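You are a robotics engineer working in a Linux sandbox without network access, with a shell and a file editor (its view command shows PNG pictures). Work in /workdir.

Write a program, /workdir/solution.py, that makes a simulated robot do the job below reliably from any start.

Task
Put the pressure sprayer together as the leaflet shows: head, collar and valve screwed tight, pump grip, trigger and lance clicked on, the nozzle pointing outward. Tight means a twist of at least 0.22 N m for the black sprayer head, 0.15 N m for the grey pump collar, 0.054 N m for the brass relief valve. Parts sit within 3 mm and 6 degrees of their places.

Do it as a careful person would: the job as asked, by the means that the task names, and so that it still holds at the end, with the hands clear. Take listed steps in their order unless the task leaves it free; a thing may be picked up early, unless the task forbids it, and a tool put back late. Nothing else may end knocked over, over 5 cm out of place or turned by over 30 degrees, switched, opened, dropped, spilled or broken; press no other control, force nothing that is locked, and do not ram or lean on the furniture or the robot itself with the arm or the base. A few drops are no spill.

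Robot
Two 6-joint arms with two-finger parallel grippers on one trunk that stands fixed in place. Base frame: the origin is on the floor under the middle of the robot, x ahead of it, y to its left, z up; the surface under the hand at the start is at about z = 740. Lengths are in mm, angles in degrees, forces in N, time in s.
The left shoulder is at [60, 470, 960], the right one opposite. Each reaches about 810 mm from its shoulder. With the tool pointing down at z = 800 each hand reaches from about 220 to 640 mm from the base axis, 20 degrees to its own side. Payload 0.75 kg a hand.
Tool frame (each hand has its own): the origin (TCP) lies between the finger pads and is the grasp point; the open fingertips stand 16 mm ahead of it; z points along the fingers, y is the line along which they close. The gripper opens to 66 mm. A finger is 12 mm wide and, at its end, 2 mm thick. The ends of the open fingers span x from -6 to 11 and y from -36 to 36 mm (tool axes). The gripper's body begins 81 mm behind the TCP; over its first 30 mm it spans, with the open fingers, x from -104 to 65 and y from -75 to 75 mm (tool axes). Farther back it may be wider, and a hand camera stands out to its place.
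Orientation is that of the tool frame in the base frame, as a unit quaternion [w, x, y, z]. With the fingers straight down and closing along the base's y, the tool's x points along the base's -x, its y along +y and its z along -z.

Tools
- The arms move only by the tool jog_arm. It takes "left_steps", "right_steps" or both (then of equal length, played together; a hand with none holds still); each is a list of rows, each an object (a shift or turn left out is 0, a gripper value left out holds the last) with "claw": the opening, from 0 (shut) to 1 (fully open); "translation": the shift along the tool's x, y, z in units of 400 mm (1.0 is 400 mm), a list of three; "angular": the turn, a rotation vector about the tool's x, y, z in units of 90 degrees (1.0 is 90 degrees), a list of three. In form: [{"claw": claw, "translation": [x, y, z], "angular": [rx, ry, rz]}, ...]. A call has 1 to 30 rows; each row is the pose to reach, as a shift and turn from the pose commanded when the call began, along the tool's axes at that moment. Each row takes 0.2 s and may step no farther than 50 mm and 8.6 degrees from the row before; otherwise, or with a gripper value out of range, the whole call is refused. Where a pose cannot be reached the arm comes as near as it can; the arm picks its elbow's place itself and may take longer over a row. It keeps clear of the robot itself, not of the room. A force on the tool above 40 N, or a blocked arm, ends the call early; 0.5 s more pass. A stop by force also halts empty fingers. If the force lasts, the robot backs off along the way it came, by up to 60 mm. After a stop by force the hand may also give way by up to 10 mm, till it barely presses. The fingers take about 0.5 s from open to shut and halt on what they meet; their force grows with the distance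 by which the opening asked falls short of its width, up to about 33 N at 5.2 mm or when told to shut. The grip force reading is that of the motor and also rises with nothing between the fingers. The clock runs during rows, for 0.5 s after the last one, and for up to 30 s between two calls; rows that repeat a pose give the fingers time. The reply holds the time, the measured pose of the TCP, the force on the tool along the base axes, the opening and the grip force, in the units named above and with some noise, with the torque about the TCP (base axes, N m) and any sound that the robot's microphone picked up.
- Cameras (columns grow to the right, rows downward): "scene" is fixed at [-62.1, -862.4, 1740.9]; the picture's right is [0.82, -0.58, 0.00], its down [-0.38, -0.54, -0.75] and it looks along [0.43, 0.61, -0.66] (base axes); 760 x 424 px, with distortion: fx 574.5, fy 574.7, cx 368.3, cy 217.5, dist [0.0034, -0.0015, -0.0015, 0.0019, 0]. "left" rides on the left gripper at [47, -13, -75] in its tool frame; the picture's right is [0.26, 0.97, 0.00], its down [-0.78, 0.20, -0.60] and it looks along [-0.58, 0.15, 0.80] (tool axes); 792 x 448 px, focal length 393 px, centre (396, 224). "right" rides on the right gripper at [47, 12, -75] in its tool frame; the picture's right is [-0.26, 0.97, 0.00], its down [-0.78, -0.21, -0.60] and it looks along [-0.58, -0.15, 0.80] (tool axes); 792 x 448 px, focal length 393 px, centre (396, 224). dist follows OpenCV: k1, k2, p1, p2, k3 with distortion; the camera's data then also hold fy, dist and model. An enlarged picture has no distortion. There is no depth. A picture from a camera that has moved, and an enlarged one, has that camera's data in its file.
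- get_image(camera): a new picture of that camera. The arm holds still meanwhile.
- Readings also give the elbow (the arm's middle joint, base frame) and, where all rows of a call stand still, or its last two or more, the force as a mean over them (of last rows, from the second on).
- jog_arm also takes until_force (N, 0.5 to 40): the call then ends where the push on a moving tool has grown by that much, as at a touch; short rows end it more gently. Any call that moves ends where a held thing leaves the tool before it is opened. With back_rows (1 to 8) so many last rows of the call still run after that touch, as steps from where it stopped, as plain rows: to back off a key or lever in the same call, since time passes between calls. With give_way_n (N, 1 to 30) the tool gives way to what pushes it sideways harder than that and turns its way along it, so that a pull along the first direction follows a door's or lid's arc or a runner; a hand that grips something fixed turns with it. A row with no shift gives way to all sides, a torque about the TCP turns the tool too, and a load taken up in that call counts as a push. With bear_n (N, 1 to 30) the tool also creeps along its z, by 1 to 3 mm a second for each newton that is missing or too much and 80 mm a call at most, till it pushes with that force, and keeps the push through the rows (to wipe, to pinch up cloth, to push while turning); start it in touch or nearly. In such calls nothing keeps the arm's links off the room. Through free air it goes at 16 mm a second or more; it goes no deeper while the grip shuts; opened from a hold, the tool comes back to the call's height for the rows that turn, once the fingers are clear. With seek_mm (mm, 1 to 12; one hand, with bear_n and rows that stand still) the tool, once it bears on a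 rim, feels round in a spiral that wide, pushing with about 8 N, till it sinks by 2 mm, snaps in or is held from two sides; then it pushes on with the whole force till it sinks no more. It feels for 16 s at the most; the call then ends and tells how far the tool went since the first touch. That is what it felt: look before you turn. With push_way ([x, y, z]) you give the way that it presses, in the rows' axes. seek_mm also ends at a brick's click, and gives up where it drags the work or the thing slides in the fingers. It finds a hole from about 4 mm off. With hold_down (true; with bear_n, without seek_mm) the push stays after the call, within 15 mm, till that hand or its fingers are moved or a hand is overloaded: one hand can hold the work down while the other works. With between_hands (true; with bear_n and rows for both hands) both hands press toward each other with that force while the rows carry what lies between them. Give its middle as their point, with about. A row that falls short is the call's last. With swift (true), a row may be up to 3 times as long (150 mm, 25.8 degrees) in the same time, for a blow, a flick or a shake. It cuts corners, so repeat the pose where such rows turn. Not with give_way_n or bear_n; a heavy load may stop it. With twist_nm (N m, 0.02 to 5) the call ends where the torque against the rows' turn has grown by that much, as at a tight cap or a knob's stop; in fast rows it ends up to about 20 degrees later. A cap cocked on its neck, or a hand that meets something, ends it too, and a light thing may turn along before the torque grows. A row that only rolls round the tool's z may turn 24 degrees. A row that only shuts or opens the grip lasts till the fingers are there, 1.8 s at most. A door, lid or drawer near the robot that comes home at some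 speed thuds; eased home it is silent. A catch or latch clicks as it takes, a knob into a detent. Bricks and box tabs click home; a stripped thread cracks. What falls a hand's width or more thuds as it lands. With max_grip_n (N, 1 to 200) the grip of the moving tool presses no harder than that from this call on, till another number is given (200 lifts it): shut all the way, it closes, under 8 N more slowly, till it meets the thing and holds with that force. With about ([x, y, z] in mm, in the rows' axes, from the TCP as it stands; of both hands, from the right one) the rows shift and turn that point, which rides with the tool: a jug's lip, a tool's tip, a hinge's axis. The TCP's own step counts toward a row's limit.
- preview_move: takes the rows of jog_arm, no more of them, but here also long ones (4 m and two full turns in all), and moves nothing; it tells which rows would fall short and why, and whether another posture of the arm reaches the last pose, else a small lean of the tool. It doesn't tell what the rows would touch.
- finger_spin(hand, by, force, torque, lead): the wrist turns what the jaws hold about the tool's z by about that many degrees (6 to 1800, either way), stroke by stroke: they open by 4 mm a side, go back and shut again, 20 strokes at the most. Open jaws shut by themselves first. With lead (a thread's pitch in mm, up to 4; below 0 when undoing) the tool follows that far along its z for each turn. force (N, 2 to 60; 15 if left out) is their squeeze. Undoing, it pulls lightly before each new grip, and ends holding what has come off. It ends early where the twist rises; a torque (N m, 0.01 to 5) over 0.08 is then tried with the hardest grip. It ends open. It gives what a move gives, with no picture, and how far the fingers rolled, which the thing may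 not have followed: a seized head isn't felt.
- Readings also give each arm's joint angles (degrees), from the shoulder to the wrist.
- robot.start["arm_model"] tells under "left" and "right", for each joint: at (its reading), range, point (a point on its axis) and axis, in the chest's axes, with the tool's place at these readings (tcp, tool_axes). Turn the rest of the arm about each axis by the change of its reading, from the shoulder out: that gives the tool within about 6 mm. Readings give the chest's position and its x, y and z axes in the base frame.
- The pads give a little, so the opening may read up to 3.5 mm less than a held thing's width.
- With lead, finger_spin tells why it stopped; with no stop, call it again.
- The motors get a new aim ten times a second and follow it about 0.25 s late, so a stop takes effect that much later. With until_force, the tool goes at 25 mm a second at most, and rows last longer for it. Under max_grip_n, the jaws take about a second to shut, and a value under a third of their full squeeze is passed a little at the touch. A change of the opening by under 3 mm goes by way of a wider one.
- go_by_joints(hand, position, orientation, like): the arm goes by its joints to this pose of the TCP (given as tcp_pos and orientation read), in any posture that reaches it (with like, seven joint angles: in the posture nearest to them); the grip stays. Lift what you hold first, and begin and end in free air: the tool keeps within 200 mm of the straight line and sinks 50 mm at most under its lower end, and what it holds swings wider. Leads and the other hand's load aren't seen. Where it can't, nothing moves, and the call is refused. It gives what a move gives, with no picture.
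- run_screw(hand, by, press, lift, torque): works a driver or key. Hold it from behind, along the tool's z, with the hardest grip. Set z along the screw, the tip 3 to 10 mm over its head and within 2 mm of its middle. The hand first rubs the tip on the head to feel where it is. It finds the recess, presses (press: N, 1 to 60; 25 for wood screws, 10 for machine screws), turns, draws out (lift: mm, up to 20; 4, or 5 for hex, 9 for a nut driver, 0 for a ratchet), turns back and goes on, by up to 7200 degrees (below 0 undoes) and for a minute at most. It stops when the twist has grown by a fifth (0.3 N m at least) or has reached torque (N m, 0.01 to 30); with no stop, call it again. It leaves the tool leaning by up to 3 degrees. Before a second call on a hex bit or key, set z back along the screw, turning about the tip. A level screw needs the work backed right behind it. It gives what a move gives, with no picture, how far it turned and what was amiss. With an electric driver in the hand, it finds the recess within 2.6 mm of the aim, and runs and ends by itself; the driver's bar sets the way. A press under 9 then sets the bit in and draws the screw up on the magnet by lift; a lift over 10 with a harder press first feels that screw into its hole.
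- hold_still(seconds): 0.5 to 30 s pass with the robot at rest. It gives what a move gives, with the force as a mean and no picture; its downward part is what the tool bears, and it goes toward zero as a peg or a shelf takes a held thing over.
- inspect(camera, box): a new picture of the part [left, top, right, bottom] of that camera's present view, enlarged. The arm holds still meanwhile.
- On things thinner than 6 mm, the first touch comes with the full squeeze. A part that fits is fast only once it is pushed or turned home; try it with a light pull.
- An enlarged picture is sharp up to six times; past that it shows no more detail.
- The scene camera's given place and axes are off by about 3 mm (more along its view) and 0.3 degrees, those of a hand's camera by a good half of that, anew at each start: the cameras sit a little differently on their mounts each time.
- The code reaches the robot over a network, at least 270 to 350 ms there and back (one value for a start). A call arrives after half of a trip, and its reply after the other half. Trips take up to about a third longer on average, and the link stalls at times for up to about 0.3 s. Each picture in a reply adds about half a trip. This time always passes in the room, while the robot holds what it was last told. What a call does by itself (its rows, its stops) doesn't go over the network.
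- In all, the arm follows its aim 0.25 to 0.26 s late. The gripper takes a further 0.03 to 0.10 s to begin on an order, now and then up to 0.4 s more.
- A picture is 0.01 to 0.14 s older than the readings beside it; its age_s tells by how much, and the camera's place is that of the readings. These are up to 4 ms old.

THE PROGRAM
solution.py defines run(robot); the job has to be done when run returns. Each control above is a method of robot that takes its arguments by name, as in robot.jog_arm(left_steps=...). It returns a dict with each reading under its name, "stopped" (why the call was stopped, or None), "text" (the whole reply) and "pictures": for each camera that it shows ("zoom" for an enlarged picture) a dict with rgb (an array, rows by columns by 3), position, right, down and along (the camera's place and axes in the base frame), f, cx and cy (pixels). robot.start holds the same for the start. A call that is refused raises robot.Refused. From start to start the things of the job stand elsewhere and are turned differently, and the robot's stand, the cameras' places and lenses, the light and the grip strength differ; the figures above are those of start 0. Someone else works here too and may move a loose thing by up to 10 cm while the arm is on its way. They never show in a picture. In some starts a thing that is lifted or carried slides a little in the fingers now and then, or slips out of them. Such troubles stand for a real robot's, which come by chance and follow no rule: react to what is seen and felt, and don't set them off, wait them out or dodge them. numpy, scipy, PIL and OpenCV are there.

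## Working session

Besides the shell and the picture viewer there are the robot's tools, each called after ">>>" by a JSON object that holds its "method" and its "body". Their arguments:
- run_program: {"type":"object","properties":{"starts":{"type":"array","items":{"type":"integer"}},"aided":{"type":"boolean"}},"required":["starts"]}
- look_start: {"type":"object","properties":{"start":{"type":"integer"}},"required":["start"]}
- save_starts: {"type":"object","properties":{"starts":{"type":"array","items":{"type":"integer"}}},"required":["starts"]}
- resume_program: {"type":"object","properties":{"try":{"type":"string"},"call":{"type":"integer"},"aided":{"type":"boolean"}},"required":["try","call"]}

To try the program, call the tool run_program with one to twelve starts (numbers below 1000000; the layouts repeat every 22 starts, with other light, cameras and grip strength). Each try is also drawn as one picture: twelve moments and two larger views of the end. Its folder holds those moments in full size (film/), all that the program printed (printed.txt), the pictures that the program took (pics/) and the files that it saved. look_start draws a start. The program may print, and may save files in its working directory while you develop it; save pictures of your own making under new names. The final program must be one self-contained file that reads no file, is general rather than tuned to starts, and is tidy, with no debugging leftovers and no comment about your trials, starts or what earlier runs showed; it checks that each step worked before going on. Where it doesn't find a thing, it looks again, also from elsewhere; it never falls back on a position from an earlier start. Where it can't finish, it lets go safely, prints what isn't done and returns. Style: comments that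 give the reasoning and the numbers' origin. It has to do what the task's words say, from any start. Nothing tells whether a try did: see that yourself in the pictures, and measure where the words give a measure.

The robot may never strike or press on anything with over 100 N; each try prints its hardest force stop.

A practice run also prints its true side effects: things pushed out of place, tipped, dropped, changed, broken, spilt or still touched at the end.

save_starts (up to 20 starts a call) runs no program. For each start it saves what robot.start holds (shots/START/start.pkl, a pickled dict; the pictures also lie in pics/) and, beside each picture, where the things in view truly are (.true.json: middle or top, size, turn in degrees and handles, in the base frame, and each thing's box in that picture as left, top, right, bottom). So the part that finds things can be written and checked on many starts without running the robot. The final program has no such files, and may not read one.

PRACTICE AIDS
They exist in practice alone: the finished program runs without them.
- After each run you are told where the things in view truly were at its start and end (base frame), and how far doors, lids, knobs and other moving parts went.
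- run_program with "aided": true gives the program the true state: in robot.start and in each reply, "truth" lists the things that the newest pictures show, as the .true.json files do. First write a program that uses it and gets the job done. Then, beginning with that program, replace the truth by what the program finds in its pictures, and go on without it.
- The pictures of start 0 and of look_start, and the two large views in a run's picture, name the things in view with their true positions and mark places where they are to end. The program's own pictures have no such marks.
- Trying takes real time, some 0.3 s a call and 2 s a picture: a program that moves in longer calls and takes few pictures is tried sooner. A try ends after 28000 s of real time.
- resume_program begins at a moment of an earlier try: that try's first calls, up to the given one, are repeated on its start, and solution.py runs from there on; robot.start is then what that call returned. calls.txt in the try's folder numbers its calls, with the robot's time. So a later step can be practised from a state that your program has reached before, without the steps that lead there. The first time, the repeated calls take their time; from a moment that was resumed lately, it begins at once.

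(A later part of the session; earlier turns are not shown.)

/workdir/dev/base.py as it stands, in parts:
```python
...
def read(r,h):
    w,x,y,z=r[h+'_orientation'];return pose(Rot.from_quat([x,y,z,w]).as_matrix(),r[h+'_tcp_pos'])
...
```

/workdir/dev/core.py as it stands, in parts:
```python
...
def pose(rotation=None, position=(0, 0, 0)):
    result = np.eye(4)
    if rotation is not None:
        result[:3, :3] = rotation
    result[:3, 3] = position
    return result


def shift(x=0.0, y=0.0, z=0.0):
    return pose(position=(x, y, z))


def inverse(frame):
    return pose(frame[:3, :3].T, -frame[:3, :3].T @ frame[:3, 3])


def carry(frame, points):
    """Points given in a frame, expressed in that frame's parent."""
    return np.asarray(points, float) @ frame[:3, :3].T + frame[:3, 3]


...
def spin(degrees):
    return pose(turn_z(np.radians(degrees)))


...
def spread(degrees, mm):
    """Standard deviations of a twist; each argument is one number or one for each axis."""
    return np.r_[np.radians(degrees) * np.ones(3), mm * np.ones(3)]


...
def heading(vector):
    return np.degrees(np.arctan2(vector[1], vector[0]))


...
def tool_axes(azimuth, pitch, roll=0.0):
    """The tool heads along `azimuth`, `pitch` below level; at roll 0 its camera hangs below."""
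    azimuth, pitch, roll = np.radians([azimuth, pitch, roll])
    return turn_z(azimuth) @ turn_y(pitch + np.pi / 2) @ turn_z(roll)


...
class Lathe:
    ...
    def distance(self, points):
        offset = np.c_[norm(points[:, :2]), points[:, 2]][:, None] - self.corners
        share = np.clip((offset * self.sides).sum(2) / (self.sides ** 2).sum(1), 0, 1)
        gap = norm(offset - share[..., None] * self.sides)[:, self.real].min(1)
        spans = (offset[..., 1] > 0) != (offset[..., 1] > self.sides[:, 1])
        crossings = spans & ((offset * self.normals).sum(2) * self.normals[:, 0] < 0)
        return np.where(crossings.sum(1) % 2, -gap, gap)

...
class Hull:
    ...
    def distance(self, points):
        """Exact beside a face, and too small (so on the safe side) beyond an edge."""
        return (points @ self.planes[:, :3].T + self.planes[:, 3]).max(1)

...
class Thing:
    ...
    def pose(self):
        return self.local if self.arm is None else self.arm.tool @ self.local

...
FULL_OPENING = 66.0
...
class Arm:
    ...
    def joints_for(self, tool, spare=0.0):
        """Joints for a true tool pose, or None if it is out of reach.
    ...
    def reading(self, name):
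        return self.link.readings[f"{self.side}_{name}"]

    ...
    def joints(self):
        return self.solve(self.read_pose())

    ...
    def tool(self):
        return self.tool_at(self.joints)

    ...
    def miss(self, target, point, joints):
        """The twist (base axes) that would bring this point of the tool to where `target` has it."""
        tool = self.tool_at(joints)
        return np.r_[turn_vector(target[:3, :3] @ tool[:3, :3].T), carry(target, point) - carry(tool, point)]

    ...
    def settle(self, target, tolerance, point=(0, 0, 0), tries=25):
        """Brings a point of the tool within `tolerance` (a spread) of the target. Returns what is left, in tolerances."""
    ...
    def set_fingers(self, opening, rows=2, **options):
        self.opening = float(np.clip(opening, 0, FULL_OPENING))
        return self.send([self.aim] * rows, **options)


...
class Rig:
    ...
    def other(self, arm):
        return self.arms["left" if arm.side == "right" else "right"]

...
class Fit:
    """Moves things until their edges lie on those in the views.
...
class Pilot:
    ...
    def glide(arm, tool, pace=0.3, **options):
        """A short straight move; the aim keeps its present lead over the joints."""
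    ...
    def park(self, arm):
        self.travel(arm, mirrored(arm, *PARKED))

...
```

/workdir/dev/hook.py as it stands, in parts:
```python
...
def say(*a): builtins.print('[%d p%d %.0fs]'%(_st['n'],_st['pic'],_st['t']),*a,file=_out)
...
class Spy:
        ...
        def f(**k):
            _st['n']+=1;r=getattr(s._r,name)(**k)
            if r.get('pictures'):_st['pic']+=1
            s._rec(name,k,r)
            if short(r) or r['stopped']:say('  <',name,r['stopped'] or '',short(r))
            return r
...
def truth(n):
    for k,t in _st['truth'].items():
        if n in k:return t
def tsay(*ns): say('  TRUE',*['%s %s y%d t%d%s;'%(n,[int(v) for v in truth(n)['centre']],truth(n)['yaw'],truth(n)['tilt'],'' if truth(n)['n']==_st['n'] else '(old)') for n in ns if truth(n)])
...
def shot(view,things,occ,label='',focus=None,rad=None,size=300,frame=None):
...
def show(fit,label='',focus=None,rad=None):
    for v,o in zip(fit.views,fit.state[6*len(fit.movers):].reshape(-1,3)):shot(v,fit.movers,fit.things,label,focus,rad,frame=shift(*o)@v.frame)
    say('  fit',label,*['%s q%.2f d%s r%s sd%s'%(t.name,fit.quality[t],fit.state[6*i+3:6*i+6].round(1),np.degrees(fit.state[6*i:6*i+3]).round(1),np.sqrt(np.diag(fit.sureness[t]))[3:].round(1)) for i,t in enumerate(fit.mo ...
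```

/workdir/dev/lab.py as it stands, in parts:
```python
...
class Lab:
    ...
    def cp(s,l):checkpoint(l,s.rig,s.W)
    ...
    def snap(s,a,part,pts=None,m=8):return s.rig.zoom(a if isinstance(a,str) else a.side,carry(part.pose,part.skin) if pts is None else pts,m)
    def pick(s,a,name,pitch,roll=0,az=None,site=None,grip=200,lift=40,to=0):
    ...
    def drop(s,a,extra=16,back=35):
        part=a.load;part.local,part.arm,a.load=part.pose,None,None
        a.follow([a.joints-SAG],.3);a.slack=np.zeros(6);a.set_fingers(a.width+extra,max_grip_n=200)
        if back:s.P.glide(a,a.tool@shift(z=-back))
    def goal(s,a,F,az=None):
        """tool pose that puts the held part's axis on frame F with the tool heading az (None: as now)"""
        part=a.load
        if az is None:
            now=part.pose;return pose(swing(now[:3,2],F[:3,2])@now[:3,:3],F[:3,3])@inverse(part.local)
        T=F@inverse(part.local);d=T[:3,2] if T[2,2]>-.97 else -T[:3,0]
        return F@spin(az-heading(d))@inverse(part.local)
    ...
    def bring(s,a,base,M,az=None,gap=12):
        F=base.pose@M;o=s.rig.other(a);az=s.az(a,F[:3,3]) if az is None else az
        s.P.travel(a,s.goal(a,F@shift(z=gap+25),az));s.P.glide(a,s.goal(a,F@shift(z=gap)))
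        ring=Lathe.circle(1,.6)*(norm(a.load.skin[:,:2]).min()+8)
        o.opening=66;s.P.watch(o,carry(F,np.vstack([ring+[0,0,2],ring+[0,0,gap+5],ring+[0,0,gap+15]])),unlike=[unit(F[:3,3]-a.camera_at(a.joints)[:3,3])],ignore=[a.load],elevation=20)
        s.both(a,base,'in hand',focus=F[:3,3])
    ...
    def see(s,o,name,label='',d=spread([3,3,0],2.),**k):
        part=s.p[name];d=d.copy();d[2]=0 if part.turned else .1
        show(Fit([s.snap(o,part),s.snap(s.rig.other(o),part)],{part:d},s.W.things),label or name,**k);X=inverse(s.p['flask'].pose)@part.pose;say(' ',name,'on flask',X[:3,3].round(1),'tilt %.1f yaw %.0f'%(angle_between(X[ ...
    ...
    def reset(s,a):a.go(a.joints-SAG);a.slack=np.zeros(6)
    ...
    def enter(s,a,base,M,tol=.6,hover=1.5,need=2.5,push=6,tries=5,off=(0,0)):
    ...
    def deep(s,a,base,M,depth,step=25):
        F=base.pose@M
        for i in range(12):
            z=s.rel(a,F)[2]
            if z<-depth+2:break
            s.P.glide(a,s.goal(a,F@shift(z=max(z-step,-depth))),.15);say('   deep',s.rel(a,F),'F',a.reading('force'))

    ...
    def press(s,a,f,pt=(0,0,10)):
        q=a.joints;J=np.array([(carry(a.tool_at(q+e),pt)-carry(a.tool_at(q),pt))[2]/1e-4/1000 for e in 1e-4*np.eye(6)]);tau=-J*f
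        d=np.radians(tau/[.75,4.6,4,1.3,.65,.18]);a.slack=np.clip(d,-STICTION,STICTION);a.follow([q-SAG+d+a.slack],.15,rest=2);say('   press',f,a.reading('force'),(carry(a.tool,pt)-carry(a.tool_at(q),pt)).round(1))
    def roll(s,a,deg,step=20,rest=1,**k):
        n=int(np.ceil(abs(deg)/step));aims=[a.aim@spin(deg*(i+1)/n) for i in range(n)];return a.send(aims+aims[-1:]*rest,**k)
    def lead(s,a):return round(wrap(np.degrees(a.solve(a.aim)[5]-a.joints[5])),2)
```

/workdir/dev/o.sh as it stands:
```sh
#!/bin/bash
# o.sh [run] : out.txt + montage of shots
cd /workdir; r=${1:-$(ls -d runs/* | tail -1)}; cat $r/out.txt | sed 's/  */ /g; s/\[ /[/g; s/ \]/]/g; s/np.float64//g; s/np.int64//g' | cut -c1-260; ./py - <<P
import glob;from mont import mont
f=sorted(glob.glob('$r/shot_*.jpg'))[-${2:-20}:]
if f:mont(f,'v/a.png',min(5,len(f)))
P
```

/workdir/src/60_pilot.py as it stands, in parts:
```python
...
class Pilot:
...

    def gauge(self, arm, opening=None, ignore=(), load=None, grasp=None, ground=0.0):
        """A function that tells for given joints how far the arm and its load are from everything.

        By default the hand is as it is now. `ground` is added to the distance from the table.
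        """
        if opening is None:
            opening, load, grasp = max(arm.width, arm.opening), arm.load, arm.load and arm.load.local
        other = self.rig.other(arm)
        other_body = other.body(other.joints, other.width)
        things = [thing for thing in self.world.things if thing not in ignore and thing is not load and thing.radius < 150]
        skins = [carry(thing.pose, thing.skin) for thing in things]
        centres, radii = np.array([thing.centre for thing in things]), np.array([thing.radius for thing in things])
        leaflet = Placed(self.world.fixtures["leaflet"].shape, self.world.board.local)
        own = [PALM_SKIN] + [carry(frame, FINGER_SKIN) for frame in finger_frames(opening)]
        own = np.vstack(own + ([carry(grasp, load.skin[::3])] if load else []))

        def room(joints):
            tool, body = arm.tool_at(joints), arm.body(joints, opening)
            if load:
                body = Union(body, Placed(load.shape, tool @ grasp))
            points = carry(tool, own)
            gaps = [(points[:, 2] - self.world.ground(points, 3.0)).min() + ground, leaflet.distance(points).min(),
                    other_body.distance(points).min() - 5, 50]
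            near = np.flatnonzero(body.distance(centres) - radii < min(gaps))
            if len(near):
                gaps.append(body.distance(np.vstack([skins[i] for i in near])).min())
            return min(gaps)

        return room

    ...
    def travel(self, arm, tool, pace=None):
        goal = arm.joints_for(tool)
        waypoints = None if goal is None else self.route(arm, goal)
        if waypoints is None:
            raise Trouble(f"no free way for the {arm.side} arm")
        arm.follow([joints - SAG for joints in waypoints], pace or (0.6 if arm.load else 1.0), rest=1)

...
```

```bash
cd /workdir
cat > dev/x6.py <<'E'
def run(robot):
    s=Lab(robot,('023_start23','head_on'));L,R,P,p=s.L,s.R,s.P,s.p;fl=p['flask'];h=p['head'];T=L.tool;s.snap(R,h)
    def rep():t=truth('head');f=truth('flask');say('q',round(np.degrees(L.joints[5]),1),'lead',s.lead(L),'M',L.reading('moment')[2],'F',L.reading('force')[2],(L.tool[:3,3]-T[:3,3]).round(1),'head',t['yaw'],t['foot_top_z'][0],t['tilt'],'flask',f['yaw'],f['centre'][:2])
    for k in range(7):
        s.roll(L,-150-np.degrees(L.joints[5]),23);L.set_fingers(0);s.press(L,12)
        if k==2:s.cp('stroke2')
        try:s.roll(L,280,12,twist_nm=.15);rep()
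        except Trouble:
            rep();break
        s.press(L,0);L.set_fingers(45)
    s.press(L,12)
    for i in range(14):s.roll(L,4,2);rep()
    s.press(L,0);L.set_fingers(45);P.glide(L,L.tool@shift(z=-40));s.reset(L);t=truth('head')
    h.local=shift(*fl.pose[:2,3],t['foot_top_z'][0])@spin(t['yaw']);s.see(R,'flask');s.see(R,'head');s.cp('head_tight')
E
./build dev/lab.py dev/x6.py
```

```text
(no output)
```

>>> {"method": "resume_program", "body": {"try": "023_start23", "call": 209, "aided": true}}

```text
start 23: the program ran to its end; ended at 455 s after 46 calls; force stops 0; side effects: none; picture: runs/025_start23/film.png
truly, at the start (base frame, mm): teal sprayer flask middle [486.0, 43.0, 824.0], turned -66.0 degrees; white strainer tube middle [512.0, 429.0, 797.0], turned 64.0 degrees; red neck seal middle [470.0, 270.0, 759.0], turned -90.0 degrees; brass pump barrel middle [590.0, 378.0, 808.0], turned 150.0 degrees; piston rod middle [470.0, -90.0, 820.0], turned -90.0 degrees; black sprayer head middle [617.0, 183.0, 780.0], turned 157.0 degrees; grey pump collar middle [386.0, 162.0, 754.0], turned 158.0 degrees; yellow pump grip middle [309.0, -132.0, 755.0], turned -14.0 degrees; brass relief valve middle [478.0, -359.0, 761.0], turned -57.0 degrees; red thumb trigger middle [657.0, -86.0, 760.0], turned -86.0 degrees; brass spray lance middle [580.0, -285.0, 789.0], turned -90.0 degrees; sprayer kit board middle [560.0, 40.0, 776.0], turned -90.0 degrees
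truly, at the end (base frame, mm): teal sprayer flask middle [339.0, -8.0, 815.0], turned -131.0 degrees; white strainer tube middle [339.0, -9.0, 853.0], turned -45.0 degrees; red neck seal middle [339.0, -9.0, 895.0], turned -113.0 degrees; brass pump barrel middle [590.0, 378.0, 808.0], turned 150.0 degrees; piston rod middle [470.0, -90.0, 820.0], turned -90.0 degrees; black sprayer head middle [351.0, 5.0, 907.0], turned -132.0 degrees; grey pump collar middle [386.0, 162.0, 754.0], turned 158.0 degrees; yellow pump grip middle [309.0, -132.0, 755.0], turned -14.0 degrees; brass relief valve middle [478.0, -359.0, 761.0], turned -57.0 degrees; red thumb trigger middle [657.0, -86.0, 760.0], turned -86.0 degrees; brass spray lance middle [580.0, -285.0, 789.0], turned -90.0 degrees; sprayer kit board middle [560.0, 40.0, 776.0], turned -90.0 degrees
```

```bash
cd /workdir; dev/o.sh | grep -v press
```

```text
[214 p1 370s] q 129.9 lead 0.43 M 0.14 F 14.7 [1.9 1.9 -4.4] head -145.0 883.0 0 flask -74.0 [340.0, -10.0]
[220 p1 390s] q 129.5 lead 0.58 M 0.13 F 16.5 [1.2 1.8 -8.3] head -64.0 880.0 0 flask -74.0 [340.0, -10.0]
[225 p1 400s] CHECKPOINT stroke2 call 225
[226 p1 409s] q 129.6 lead 0.49 M 0.14 F 13.1 [0.5 1.9 -11.1] head 16.0 877.0 0 flask -74.0 [339.0, -10.0]
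[232 p1 423s] < jog_arm stopped in row 10 (left hand): the torque grew by the amount asked; the commanded pose is now the measured one stopped in row 10 (left hand): the torque grew by the amount asked; the commanded pose is now the measured one
[232 p1 423s] q -54.3 lead 0.0 M -0.26 F 5.9 [0.9 1.4 -12.3] head -79.0 876.0 0 flask -81.0 [339.0, -10.0]
[234 p1 427s] q -52.2 lead 1.88 M 0.41 F 8.8 [0.9 1.4 -12.3] head -81.0 876.0 0 flask -82.0 [339.0, -10.0]
[235 p1 428s] q -47.9 lead 1.6 M 0.31 F 7.1 [0.9 1.4 -12.2] head -85.0 876.0 0 flask -86.0 [339.0, -10.0]
[236 p1 430s] q -44.3 lead 1.97 M 0.42 F 11.7 [1.4 1.2 -12.3] head -89.0 876.0 0 flask -90.0 [340.0, -10.0]
[237 p1 431s] q -40.2 lead 1.86 M 0.41 F 9.2 [1.1 1.3 -12.3] head -93.0 876.0 0 flask -93.0 [339.0, -10.0]
[238 p1 432s] q -36.2 lead 1.9 M 0.47 F 12.9 [1.6 1.1 -12.3] head -97.0 876.0 0 flask -97.0 [340.0, -10.0]
[239 p1 434s] q -31.8 lead 1.42 M 0.42 F 10.4 [1.1 1.4 -12.3] head -101.0 876.0 0 flask -101.0 [339.0, -10.0]
[240 p1 435s] q -28.2 lead 1.86 M 0.44 F 13.0 [1.2 1.3 -12.3] head -105.0 876.0 0 flask -104.0 [340.0, -10.0]
[241 p1 437s] q -24.0 lead 1.68 M 0.33 F 8.8 [0.6 1.4 -12.3] head -109.0 876.0 0 flask -109.0 [339.0, -10.0]
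[242 p1 438s] q -20.4 lead 2.01 M 0.4 F 9.2 [0.7 1.3 -12.3] head -113.0 876.0 0 flask -112.0 [339.0, -10.0]
[243 p1 440s] q -16.2 lead 1.83 M 0.39 F 10.7 [0.3 1.8 -12.4] head -117.0 876.0 0 flask -116.0 [339.0, -9.0]
[244 p1 441s] q -12.2 lead 1.88 M 0.39 F 8.6 [0.4 1.7 -12.4] head -121.0 876.0 0 flask -120.0 [339.0, -9.0]
[245 p1 443s] q -8.3 lead 1.93 M 0.42 F 11.1 [0.5 1.5 -12.4] head -124.0 876.0 0 flask -124.0 [339.0, -10.0]
[246 p1 444s] q -4.1 lead 1.77 M 0.39 F 13.8 [0.3 2.2 -12.3] head -129.0 876.0 0 flask -127.0 [339.0, -9.0]
[247 p1 446s] q -0.1 lead 1.75 M 0.38 F 7.0 [0.3 2.3 -12.3] head -132.0 876.0 0 flask -131.0 [339.0, -9.0]
[253 p3 453s] fit flask flask q0.51 d[-1.6 0.2 0.8] r[0.9 0.9 0.] sd[0.5 0.7 0.4] cam [0. 0. -0.1]
[253 p3 453s] flask on flask [0. 0. 0.] tilt 0.0 yaw -14
[253 p3 453s] TRUE flask [339, -8, 815] y-131 t0; flask [339, -8, 815] y-131 t0;
[255 p5 453s] fit head head q0.68 d[-0.4 -3.2 -0.6] r[0.2 0. -0.3] sd[0.2 0.3 0.1] cam [1.3 -1.3 0.9]
[255 p5 453s] head on flask [-1.7 2.6 134.8] tilt 1.4 yaw -132
[255 p5 453s] TRUE head [351, 5, 907] y-132 t0; flask [339, -8, 815] y-131 t0;
[255 p5 453s] CHECKPOINT head_tight call 255
```

```bash
cd /workdir
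cat > dev/x6.py <<'E'
def run(robot):
    s=Lab(robot,('025_start23','head_tight'));L,R,P,p=s.L,s.R,s.P,s.p;fl=p['flask'];h=p['head'];b=p['barrel'];rod=p['rod']
    fl.local=shift(*h.pose[:2,3],740);p['strainer'].local=fl.pose@shift(z=65);p['seal'].local=fl.pose@shift(z=153)
    s.pick(L,'barrel',75,site=(116.5,32.2,10,-4,0))
    M=shift(z=62);s.bring(L,h,M,gap=10);F=h.pose@M
    assert s.enter(L,h,M,tol=1.2,need=4,push=8);s.deep(L,h,M,107,step=40)
    s.drop(L);b.local=h.pose@shift(z=-53);s.see(R,'barrel',d=spread([1,1,0],np.array([1,1,4])),focus=F[:3,3],rad=35);s.cp('barrel_in')
    P.park(L);s.pick(R,'rod',60,site=(134,8,7,-4,0),lift=45)
    M=shift(z=118);s.bring(R,b,M,gap=10);tsay('rod');s.cp('rod')
    for a in (L,R):shot(s.snap(a,rod,carry(rod.pose,[[0,0,0],[0,0,15]]),15),[rod],s.W.things,focus=carry(rod.pose,[0,0,5]),rad=18)
E
./build dev/lab.py dev/x6.py
```

```text
(no output)
```

>>> {"method": "resume_program", "body": {"try": "025_start23", "call": 255, "aided": true}}

```text
start 23: the program crashed; ended at 470 s after 9 calls; force stops 0; side effects: sp barrel is still touched; picture: runs/026_start23/film.png
truly, at the start (base frame, mm): teal sprayer flask middle [486.0, 43.0, 824.0], turned -66.0 degrees; white strainer tube middle [512.0, 429.0, 797.0], turned 64.0 degrees; red neck seal middle [470.0, 270.0, 759.0], turned -90.0 degrees; brass pump barrel middle [590.0, 378.0, 808.0], turned 150.0 degrees; piston rod middle [470.0, -90.0, 820.0], turned -90.0 degrees; black sprayer head middle [617.0, 183.0, 780.0], turned 157.0 degrees; grey pump collar middle [386.0, 162.0, 754.0], turned 158.0 degrees; yellow pump grip middle [309.0, -132.0, 755.0], turned -14.0 degrees; brass relief valve middle [478.0, -359.0, 761.0], turned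 -57.0 degrees; red thumb trigger middle [657.0, -86.0, 760.0], turned -86.0 degrees; brass spray lance middle [580.0, -285.0, 789.0], turned -90.0 degrees; sprayer kit board middle [560.0, 40.0, 776.0], turned -90.0 degrees
truly, at the end (base frame, mm): teal sprayer flask middle [339.0, -8.0, 815.0], turned -131.0 degrees; white strainer tube middle [339.0, -9.0, 853.0], turned -45.0 degrees; red neck seal middle [339.0, -9.0, 895.0], turned -113.0 degrees; brass pump barrel middle [587.0, 379.0, 843.0], turned 150.0 degrees; piston rod middle [470.0, -90.0, 820.0], turned -90.0 degrees; black sprayer head middle [351.0, 5.0, 907.0], turned -132.0 degrees; grey pump collar middle [386.0, 162.0, 754.0], turned 158.0 degrees; brass relief valve middle [478.0, -359.0, 761.0], turned -57.0 degrees; red thumb trigger middle [657.0, -86.0, 760.0], turned -86.0 degrees; brass spray lance middle [580.0, -285.0, 789.0], turned -90.0 degrees; fern green pothos middle [847.0, 574.0, 838.0], turned 90.0 degrees; grey glazed pot middle [845.0, 570.0, 780.0], turned 90.0 degrees; sprayer kit board middle [560.0, 40.0, 776.0], turned -90.0 degrees
Traceback (most recent call last):
  File "solution.py", line 1555, in run
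    M=shift(z=62);s.bring(L,h,M,gap=10);F=h.pose@M
                  ~~~~~~~^^^^^^^^^^^^^^
  File "solution.py", line 1493, in bring
    s.P.travel(a,s.goal(a,F@shift(z=gap+25),az));s.P.glide(a,s.goal(a,F@shift(z=gap)))
    ~~~~~~~~~~^^^^^^^^^^^^^^^^^^^^^^^^^^^^^^^^^^
  File "solution.py", line 1324, in travel
    raise Trouble(f"no free way for the {arm.side} arm")
<run_path>.Trouble: no free way for the left arm
```

```bash
cd /workdir; dev/o.sh
```

```text
[255 p0 455s] PICK barrel room 50
[257 p1 459s] fit pre barrel barrel q0.67 d[-0.9 -0.4 1.4] r[-0.2 -0. -0.] sd[0.4 0.1 0.4] cam []
[261 p1 465s] settled 2 [-0.72 0.34 -0.7]
[263 p1 468s] width 30.9 force 33.1
[264 p1 470s] lifted; width 30.9 F [-0.3, 0.1, -5.5]
```

View /workdir/v/a.png

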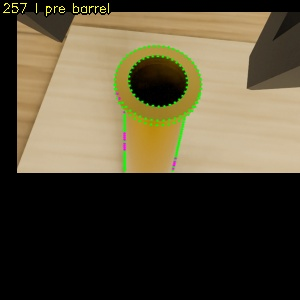

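```bash
cd /workdir && sed -i "s/'barrel',75/'barrel',52/; s/'rod',60/'rod',45/" dev/x6.py && ./build dev/lab.py dev/x6.py
```

```text
(no output)
```

>>> {"method": "resume_program", "body": {"try": "025_start23", "call": 255, "aided": true}}

```text
start 23: the program crashed; ended at 514 s after 35 calls; force stops 0; side effects: none; picture: runs/027_start23/film.png
truly, at the start (base frame, mm): teal sprayer flask middle [486.0, 43.0, 824.0], turned -66.0 degrees; white strainer tube middle [512.0, 429.0, 797.0], turned 64.0 degrees; red neck seal middle [470.0, 270.0, 759.0], turned -90.0 degrees; brass pump barrel middle [590.0, 378.0, 808.0], turned 150.0 degrees; piston rod middle [470.0, -90.0, 820.0], turned -90.0 degrees; black sprayer head middle [617.0, 183.0, 780.0], turned 157.0 degrees; grey pump collar middle [386.0, 162.0, 754.0], turned 158.0 degrees; yellow pump grip middle [309.0, -132.0, 755.0], turned -14.0 degrees; brass relief valve middle [478.0, -359.0, 761.0], turned -57.0 degrees; red thumb trigger middle [657.0, -86.0, 760.0], turned -86.0 degrees; brass spray lance middle [580.0, -285.0, 789.0], turned -90.0 degrees; sprayer kit board middle [560.0, 40.0, 776.0], turned -90.0 degrees
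truly, at the end (base frame, mm): teal sprayer flask middle [339.0, -8.0, 815.0], turned -131.0 degrees; white strainer tube middle [339.0, -9.0, 853.0], turned -45.0 degrees; brass pump barrel middle [339.0, -8.0, 882.0], turned 103.0 degrees; piston rod middle [470.0, -90.0, 820.0], turned -90.0 degrees; black sprayer head middle [351.0, 5.0, 907.0], turned -132.0 degrees; grey pump collar middle [386.0, 162.0, 754.0], turned 158.0 degrees; yellow pump grip middle [309.0, -132.0, 755.0], turned -14.0 degrees; brass relief valve middle [478.0, -359.0, 761.0], turned -57.0 degrees; red thumb trigger middle [657.0, -86.0, 760.0], turned -86.0 degrees; brass spray lance middle [580.0, -285.0, 789.0], turned -90.0 degrees; sprayer kit board middle [560.0, 40.0, 776.0], turned -90.0 degrees
Traceback (most recent call last):
  File "solution.py", line 1558, in run
    P.park(L);s.pick(R,'rod',45,site=(134,8,7,-4,0),lift=45)
              ~~~~~~^^^^^^^^^^^^^^^^^^^^^^^^^^^^^^^^^^^^^^^^
  File "solution.py", line 1467, in pick
    say('PICK',name,'room',s.P.gauge(a,a.opening,[part])(a.joints_for(part.pose@G)))
                           ~~~~~~~~~~~~~~~~~~~~~~~~~~~~~^^^^^^^^^^^^^^^^^^^^^^^^^^^
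  File "solution.py", line 1273, in room
    tool, body = arm.tool_at(joints), arm.body(joints, opening)
                 ~~~~~~~~~~~^^^^^^^^
  File "solution.py", line 528, in tool_at
    return self.foot(errors) @ self.chain(joints + errors[:6])[2]
                                          ~~~~~~~^~~~~~~~~~~~
TypeError: unsupported operand type(s) for +: 'NoneType' and 'float'
```

```bash
cd /workdir; dev/o.sh
```

```text
[255 p0 455s] PICK barrel room 50
[257 p1 459s] fit pre barrel barrel q0.72 d[-0.1 -0.3 1.5] r[-0.3 -0.3 -0.] sd[0.7 0.2 0.3] cam []
[262 p1 467s] settled 3 [0.01 0.99 0.5]
[264 p1 470s] width 31.2 force 32.4
[265 p1 472s] lifted; width 30.9 F [-0.3, 0.6, -5.0]
[270 p3 481s] fit in hand barrel q0.70 d[0.5 -0.7 -1.] r[-0.3 -0.3 -0.] sd[0.4 0.1 0.2] head q0.73 d[0.5 0.5 0.2] r[-0. -0. -0.1] sd[0.4 0.7 0.4] cam [-0.1 0.4 -0.2]
[274 p3 488s] hover 4 [0.2 0.3 2.4 0.4]
[275 p3 489s] sink [1.6 -0.5 2.8 0.1] F [-1.6, 2.7, 0.0]
[276 p3 490s] sink [2.9 -0.4 -0. 0.4] F [-2.3, 4.5, -2.0]
[277 p3 492s] sink [2.3 -0.1 -2.7 0.7] F [-2.8, 5.3, -1.8]
[278 p3 493s] sink [2. -0.9 -4.2 0.8] F [-2.1, 2.6, 1.2]
[279 p3 494s] sink [1.1 -0.6 -7.2 1.1] F [-2.7, 4.5, -1.3]
[281 p5 494s] fit entered? barrel q0.69 d[-0.7 0.1 0.1] r[0.1 0.4 0.] sd[0.6 0.1 0.2] head q0.74 d[0.1 0.4 0.2] r[-0.1 0. 0.] sd[0.3 0.6 0.4] cam [0.2 0.3 -0.1]
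[281 p5 494s] seen [0.2 0.8 -7.3 1.5]
[282 p5 499s] deep [-1.2 2. -51.7 0.6] F [2.2, -5.3, 1.8]
[283 p5 501s] deep [0. 0.5 -91.4 0.] F [0.2, -1.1, 2.7]
[284 p5 504s] deep [0.4 0.3 -107.3 0.2] F [-0.5, -0.5, 3.0]
[289 p7 508s] fit barrel barrel q0.84 d[-0. -0.1 0.1] r[-0.4 0.1 -0.] sd[0.5 0.5 0.2] cam [-0. -0.4 -0.1]
[289 p7 508s] barrel on flask [-0. -0.5 83.] tilt 0.3 yaw -132
[289 p7 508s] TRUE barrel [339, -8, 882] y103 t0; flask [339, -8, 815] y-131 t0;
[289 p7 508s] CHECKPOINT barrel_in call 289
```

View /workdir/v/a.png

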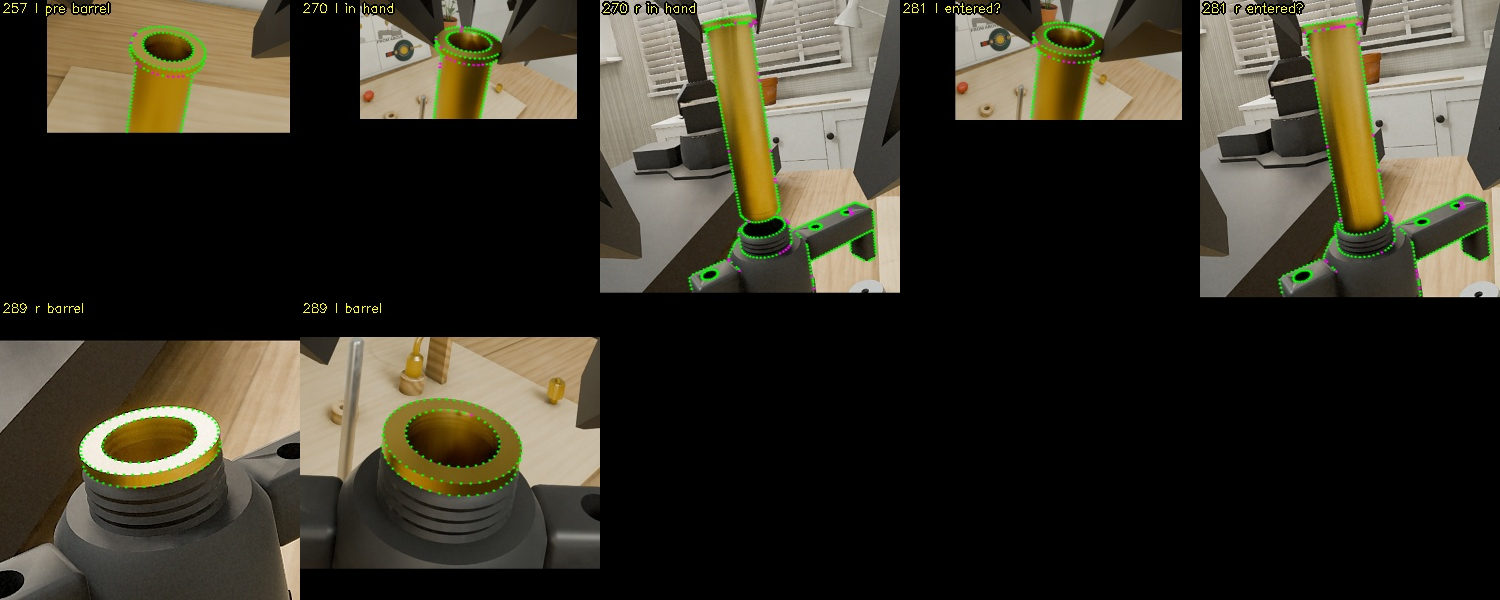

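```bash
cd /workdir
cat > src/65_grasps.py <<'E'
# --------------------------------------------------------------------------------------
# Choosing the hand and the grasp
# --------------------------------------------------------------------------------------

PAD_X = 4.0     # the middle of the pads near the fingertips, along the tool's x


class Hold:
    """A place to take a part: `height` up its axis and `aside` of it, where it is `width` thick.

    `depth` is the pads' spot along the tool's z; `cost` ranks the hold among the part's others.
    """

    def __init__(self, height, width, depth, cost=0.0, aside=0.0):
        self.height, self.width, self.depth, self.cost, self.aside = height, width, depth, cost, aside
        self.opening = min(FULL_OPENING, width + 18)

    def grasp(self, azimuth, pitch, roll):
        """The tool's pose in the part's frame. At pitch 90 it comes along the axis, from the top."""
        return shift(z=self.height) @ pose(tool_axes(azimuth, pitch, roll)) @ shift(-PAD_X, self.aside, -self.depth)


HOLDS = {
    "flask": [Hold(143, 42.4, 10), Hold(117, 53.8, 6, cost=1)],
    "strainer": [Hold(86.5, 42, 10)],
    "seal": [Hold(2.1, 4, 13, aside=19.2), Hold(2.1, 4, 13, aside=-19.2)],      # by its wall, so it stays round
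    "head": [Hold(57.5, 33, 11), Hold(36, 52, 7, cost=0.5)],
    "barrel": [Hold(116.5, 32.2, 10)],
    "rod": [Hold(133, 8, 7)],
    "collar": [Hold(11.5, 42.2, 10)],
    "grip": [Hold(20.5, 38, 8)],
    "valve": [Hold(18, 15.8, 10)],
    "trigger": [Hold(16.5, 20.6, 11)],
    "lance": [Hold(26, 15.6, 8)],
}


def strain(arm, tool):
    """How awkward a pose is for the arm: near a limit, the stretched elbow or the straight wrist."""
    joints = arm.joints_for(tool, 1.5)
    if joints is None:
        return np.inf
    _, _, elbow, forearm, wrist, roll = np.degrees(joints)
    return (max(0, 42 - elbow) / 15 + 0.4 * (forearm / 90) ** 2 + max(0, 35 - wrist) / 15
            + max(0, wrist - 110) / 10 + (roll / 170) ** 4)


class Plan:
    """Which arm takes a part by which hold and grasp, and the tool's pose on the first goal."""

    def __init__(self, arm, hold, grasp, delivery):
        self.arm, self.hold, self.grasp, self.delivery = arm, hold, grasp, delivery


def plan_grasps(pilot, part, goals, any_heading=True, best_pitch=75):
    """The ways to take the part where it is and bring it to each goal, the best first.

    With `any_heading` the part may arrive turned about its axis.
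    """
    options, azimuths = [], np.arange(0, 360, 15)
    for arm, hold in itertools.product(pilot.rig.arms.values(), HOLDS[part.name]):
        for pitch, roll in itertools.product(range(90, -1, -10), (0, 180)):
            grasps = [hold.grasp(azimuth, pitch, roll) for azimuth in azimuths]
            picks = [strain(arm, part.pose @ grasp) if (part.pose @ grasp)[2, 2] < -0.25 else np.inf for grasp in grasps]
            if min(picks) == np.inf:
                continue
            places = [max(strain(arm, goal @ grasp) for goal in goals) for grasp in grasps]
            for i, pick in enumerate(picks):
                for j in np.argsort(places)[:5] if any_heading else [i]:
                    cost = 0.5 * pick + places[j] + hold.cost + abs(pitch - best_pitch) / 40 + roll / 400
                    if cost < np.inf:
                        options.append((cost, len(options), arm, hold, grasps[i], grasps[j]))
    gauges, rooms = {}, {}

    def room(arm, opening, frame, grasp):
        if (arm, opening) not in gauges:
            gauges[arm, opening] = pilot.gauge(arm, opening, [part], alone=True)
        key = arm, opening, id(grasp)
        if key not in rooms:
            poses = [arm.joints_for(frame @ grasp @ shift(z=-back)) for back in (0, 20, 45)]
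            rooms[key] = min(-1 if joints is None else gauges[arm, opening](joints) for joints in poses)
        return rooms[key]

    plans = []
    for cost, index, arm, hold, taken, given in sorted(options):
        if len(plans) > 5 and cost > sorted(plans)[5][0]:
            break
        free = room(arm, hold.opening, part.pose, taken)
        if free > 1 and room(arm, hold.width + 8, goals[-1], given) > 0.5:
            plans.append((cost + 3 / free, index, Plan(arm, hold, taken, goals[0] @ given)))
    return [plan for _, _, plan in sorted(plans)]


E
python3 - <<'E'
import re
s=open('/workdir/src/60_pilot.py').read()
s=s.replace("def gauge(self, arm, opening=None, ignore=(), load=None, grasp=None, ground=0.0):","def gauge(self, arm, opening=None, ignore=(), load=None, grasp=None, alone=False):")
s=s.replace("By default the hand is as it is now. `ground` is added to the distance from the table.","By default the hand is as it is now. `alone` leaves the other arm out.")
s=s.replace(".min() + ground, leaflet",".min(), leaflet").replace("other_body.distance(points).min() - 5, 50]","50 if alone else other_body.distance(points).min() - 5, 50]")
open('/workdir/src/60_pilot.py','w').write(s)
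s=open('/workdir/dev/lab.py').read()
s+='''
    def take(s,name,goals,any_heading=True,best=75,lift=40,arm=None):
        part=s.p[name];t0=time.process_time();pl=[x for x in plan_grasps(s.P,part,goals,any_heading,best)][0];a=pl.arm;T=part.pose@pl.grasp;w=pl.hold.width
        say('TAKE',name,a.side,'%.1fs'%(time.process_time()-t0),'pitch %.0f'%np.degrees(np.arcsin(-pl.grasp[2,2])),np.degrees(a.joints_for(T)).round(),np.degrees(a.joints_for(pl.delivery)).round())
        s.P.park(s.rig.other(a));a.opening=pl.hold.opening;s.P.travel(a,T@shift(z=-45))
        show(Fit([s.snap(a,part)],{part:spread([.5,.5,0 if part.turned else 2],np.array([1.5,1.5,.7]))},s.W.things),'pre '+name)
        T=part.pose@pl.grasp;s.P.glide(a,T@shift(z=-12));a.settle(T@shift(z=-12),spread(2,2.5));s.P.glide(a,T);n=_st['n'];a.settle(T,spread(1.5,1.3),(0,0,10),8);say(' settled',_st['n']-n,a.miss(T,(0,0,10),a.joints)[3:])
        a.set_fingers(w+5);a.set_fingers(0,3,max_grip_n=200);say(' width',a.width,'force',a.reading('grasp_force'))
        part.local,part.arm,a.load=inverse(a.tool)@part.pose,a,part
        s.P.glide(a,shift(z=lift)@a.tool);D=pl.delivery;return a,heading(D[:3,2] if D[2,2]>-.97 else -D[:3,0])
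'''
open('/workdir/dev/lab.py','w').write(s)
E
cat > dev/x6.py <<'E'
def run(robot):
    s=Lab(robot,('027_start23','barrel_in'));L,R,P,p=s.L,s.R,s.P,s.p;fl=p['flask'];h=p['head'];b=p['barrel'];rod=p['rod'];c=p['collar']
    M=shift(z=118);F=b.pose@M
    a,az=s.take('rod',[F@shift(z=35),F@shift(z=-105)],best=60)
    s.bring(a,b,M,az,gap=10);tsay('rod');s.cp('rod');o=s.rig.other(a)
    shot(s.snap(o,rod,carry(rod.pose,[[0,0,0],[0,0,15]]),15),[rod],s.W.things,focus=carry(rod.pose,[0,0,5]),rad=18)
    assert s.enter(a,b,M,need=3,push=6);s.deep(a,b,M,108,step=40)
    s.drop(a);s.see(o,'rod',focus=F[:3,3],rad=35);s.cp('rod_in')
    M=shift(z=142);F=shift(*carry(rod.pose,[0,0,142]))
    a,az=s.take('collar',[F@shift(z=35),h.pose@shift(z=59)]);o=s.rig.other(a)
    s.bring(a,rod,inverse(rod.pose)@F,az,gap=10);tsay('collar');s.cp('collar')
E
./build dev/lab.py dev/x6.py
```

```text
(no output)
```

>>> {"method": "resume_program", "body": {"try": "027_start23", "call": 289, "aided": true}}

```text
start 23: the program ran to its end; ended at 607 s after 48 calls; force stops 0; side effects: sp collar is still touched; picture: runs/028_start23/film.png
truly, at the start (base frame, mm): teal sprayer flask middle [486.0, 43.0, 824.0], turned -66.0 degrees; white strainer tube middle [512.0, 429.0, 797.0], turned 64.0 degrees; red neck seal middle [470.0, 270.0, 759.0], turned -90.0 degrees; brass pump barrel middle [590.0, 378.0, 808.0], turned 150.0 degrees; piston rod middle [470.0, -90.0, 820.0], turned -90.0 degrees; black sprayer head middle [617.0, 183.0, 780.0], turned 157.0 degrees; grey pump collar middle [386.0, 162.0, 754.0], turned 158.0 degrees; yellow pump grip middle [309.0, -132.0, 755.0], turned -14.0 degrees; brass relief valve middle [478.0, -359.0, 761.0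], turned -57.0 degrees; red thumb trigger middle [657.0, -86.0, 760.0], turned -86.0 degrees; brass spray lance middle [580.0, -285.0, 789.0], turned -90.0 degrees; sprayer kit board middle [560.0, 40.0, 776.0], turned -90.0 degrees
truly, at the end (base frame, mm): teal sprayer flask middle [339.0, -8.0, 815.0], turned -131.0 degrees; white strainer tube middle [339.0, -9.0, 853.0], turned -45.0 degrees; brass pump barrel middle [339.0, -8.0, 882.0], turned 103.0 degrees; piston rod middle [338.0, -8.0, 898.0], turned -89.0 degrees; black sprayer head middle [351.0, 5.0, 907.0], turned -132.0 degrees; grey pump collar middle [336.0, -9.0, 994.0], turned -21.0 degrees; yellow pump grip middle [309.0, -132.0, 755.0], turned -14.0 degrees; brass relief valve middle [478.0, -359.0, 761.0], turned -57.0 degrees; red thumb trigger middle [657.0, -86.0, 760.0], turned -86.0 degrees; brass spray lance middle [580.0, -285.0, 789.0], turned -90.0 degrees; sprayer kit board middle [560.0, 40.0, 776.0], turned -90.0 degrees
```

```bash
cd /workdir; dev/o.sh
```

```text
[289 p0 509s] TAKE rod right 0.2s pitch 60 [39. 29. 87. 18. 38. -36.] [57. 17. 61. 4. 73. -9.]
[292 p1 517s] fit pre rod rod q0.77 d[-0.1 0.2 -0.1] r[0. 0. 0.] sd[0.6 0.7 0.6] cam []
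[294 p1 521s] settled 0 [0.44 -1.11 -0.08]
[296 p1 524s] width 6.6 force 32.8
[302 p3 537s] fit in hand rod q0.51 d[-0.2 0.2 2.4] r[-0.1 -0.6 0.] sd[0.4 0.5 0.6] barrel q0.75 d[0.4 -0.3 0.1] r[0. -0. -0.] sd[0.7 1.1 0.7] cam [-0. 0.1 -0.2]
[302 p3 537s] TRUE rod [340, -9, 1023] y-87 t1;
[302 p3 537s] CHECKPOINT rod call 302
[307 p4 544s] hover 4 [-0. -0.5 1.2 0.3]
[308 p4 545s] sink [-0.5 1.2 -0.6 0.3] F [-2.9, -3.8, -1.3]
[309 p4 546s] sink [-0.4 1.3 -0.7 0.3] F [-0.3, -0.1, 1.4]
[310 p4 548s] sink [-0.3 0.5 -3.6 0.6] F [-1.2, -0.5, 2.2]
[312 p6 548s] fit entered? rod q0.56 d[0.3 0.2 0.3] r[0.1 -0.1 0.] sd[0.3 0.4 0.5] barrel q0.73 d[-0.1 -0.1 -0.1] r[0.1 -0.1 -0.] sd[0.6 0.8 0.6] cam [-0. 0. 0.]
[312 p6 548s] seen [-0. 0.6 -3.2 0.5]
[313 p6 552s] deep [2.5 0.1 -47.5 0.2] F [5.8, 7.7, 2.6]
[314 p6 555s] deep [1.6 -0.7 -85.6 0.2] F [0.3, -0.7, 2.0]
[315 p6 557s] deep [0.6 -0.2 -106. 0.2] F [1.2, 0.8, 2.9]
[316 p6 558s] deep [0.6 0. -108.1 0.1] F [3.1, 3.9, 2.3]
[321 p8 563s] fit rod rod q0.53 d[-0.2 0.4 -1.4] r[-0.2 0.1 0.] sd[0.6 0.9 0.7] cam [0. 0. 0.]
[321 p8 563s] rod on flask [0.1 -0.8 91.4] tilt 0.3 yaw 2
[321 p8 563s] TRUE rod [338, -8, 898] y-89 t0; flask [339, -8, 815] y-131 t0;
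[321 p8 563s] CHECKPOINT rod_in call 321
[321 p8 563s] TAKE collar left 0.5s pitch 70 [-45. 38. 93. 3. 52. 139.] [-69. 38. 41. 24. 92. -64.]
[324 p9 574s] fit pre collar collar q0.58 d[0.8 -0.1 0.3] r[0.3 -1.1 0.] sd[0.2 0.1 0.2] cam []
[328 p9 581s] settled 1 [-0.34 -0.18 -0.86]
[330 p9 584s] width 41.4 force 33.0
[337 p11 606s] fit in hand collar q0.66 d[1.4 1.3 1.3] r[1.8 1. 0.] sd[0.1 0.1 0.2] rod q0.49 d[-1.1 -0.5 -0.4] r[0. -0.1 0.] sd[0.4 0.3 0.5] cam [-0.7 -0. -0.7]
[337 p11 606s] TRUE collar [336, -9, 994] y-21 t3;
[337 p11 606s] CHECKPOINT collar call 337
```

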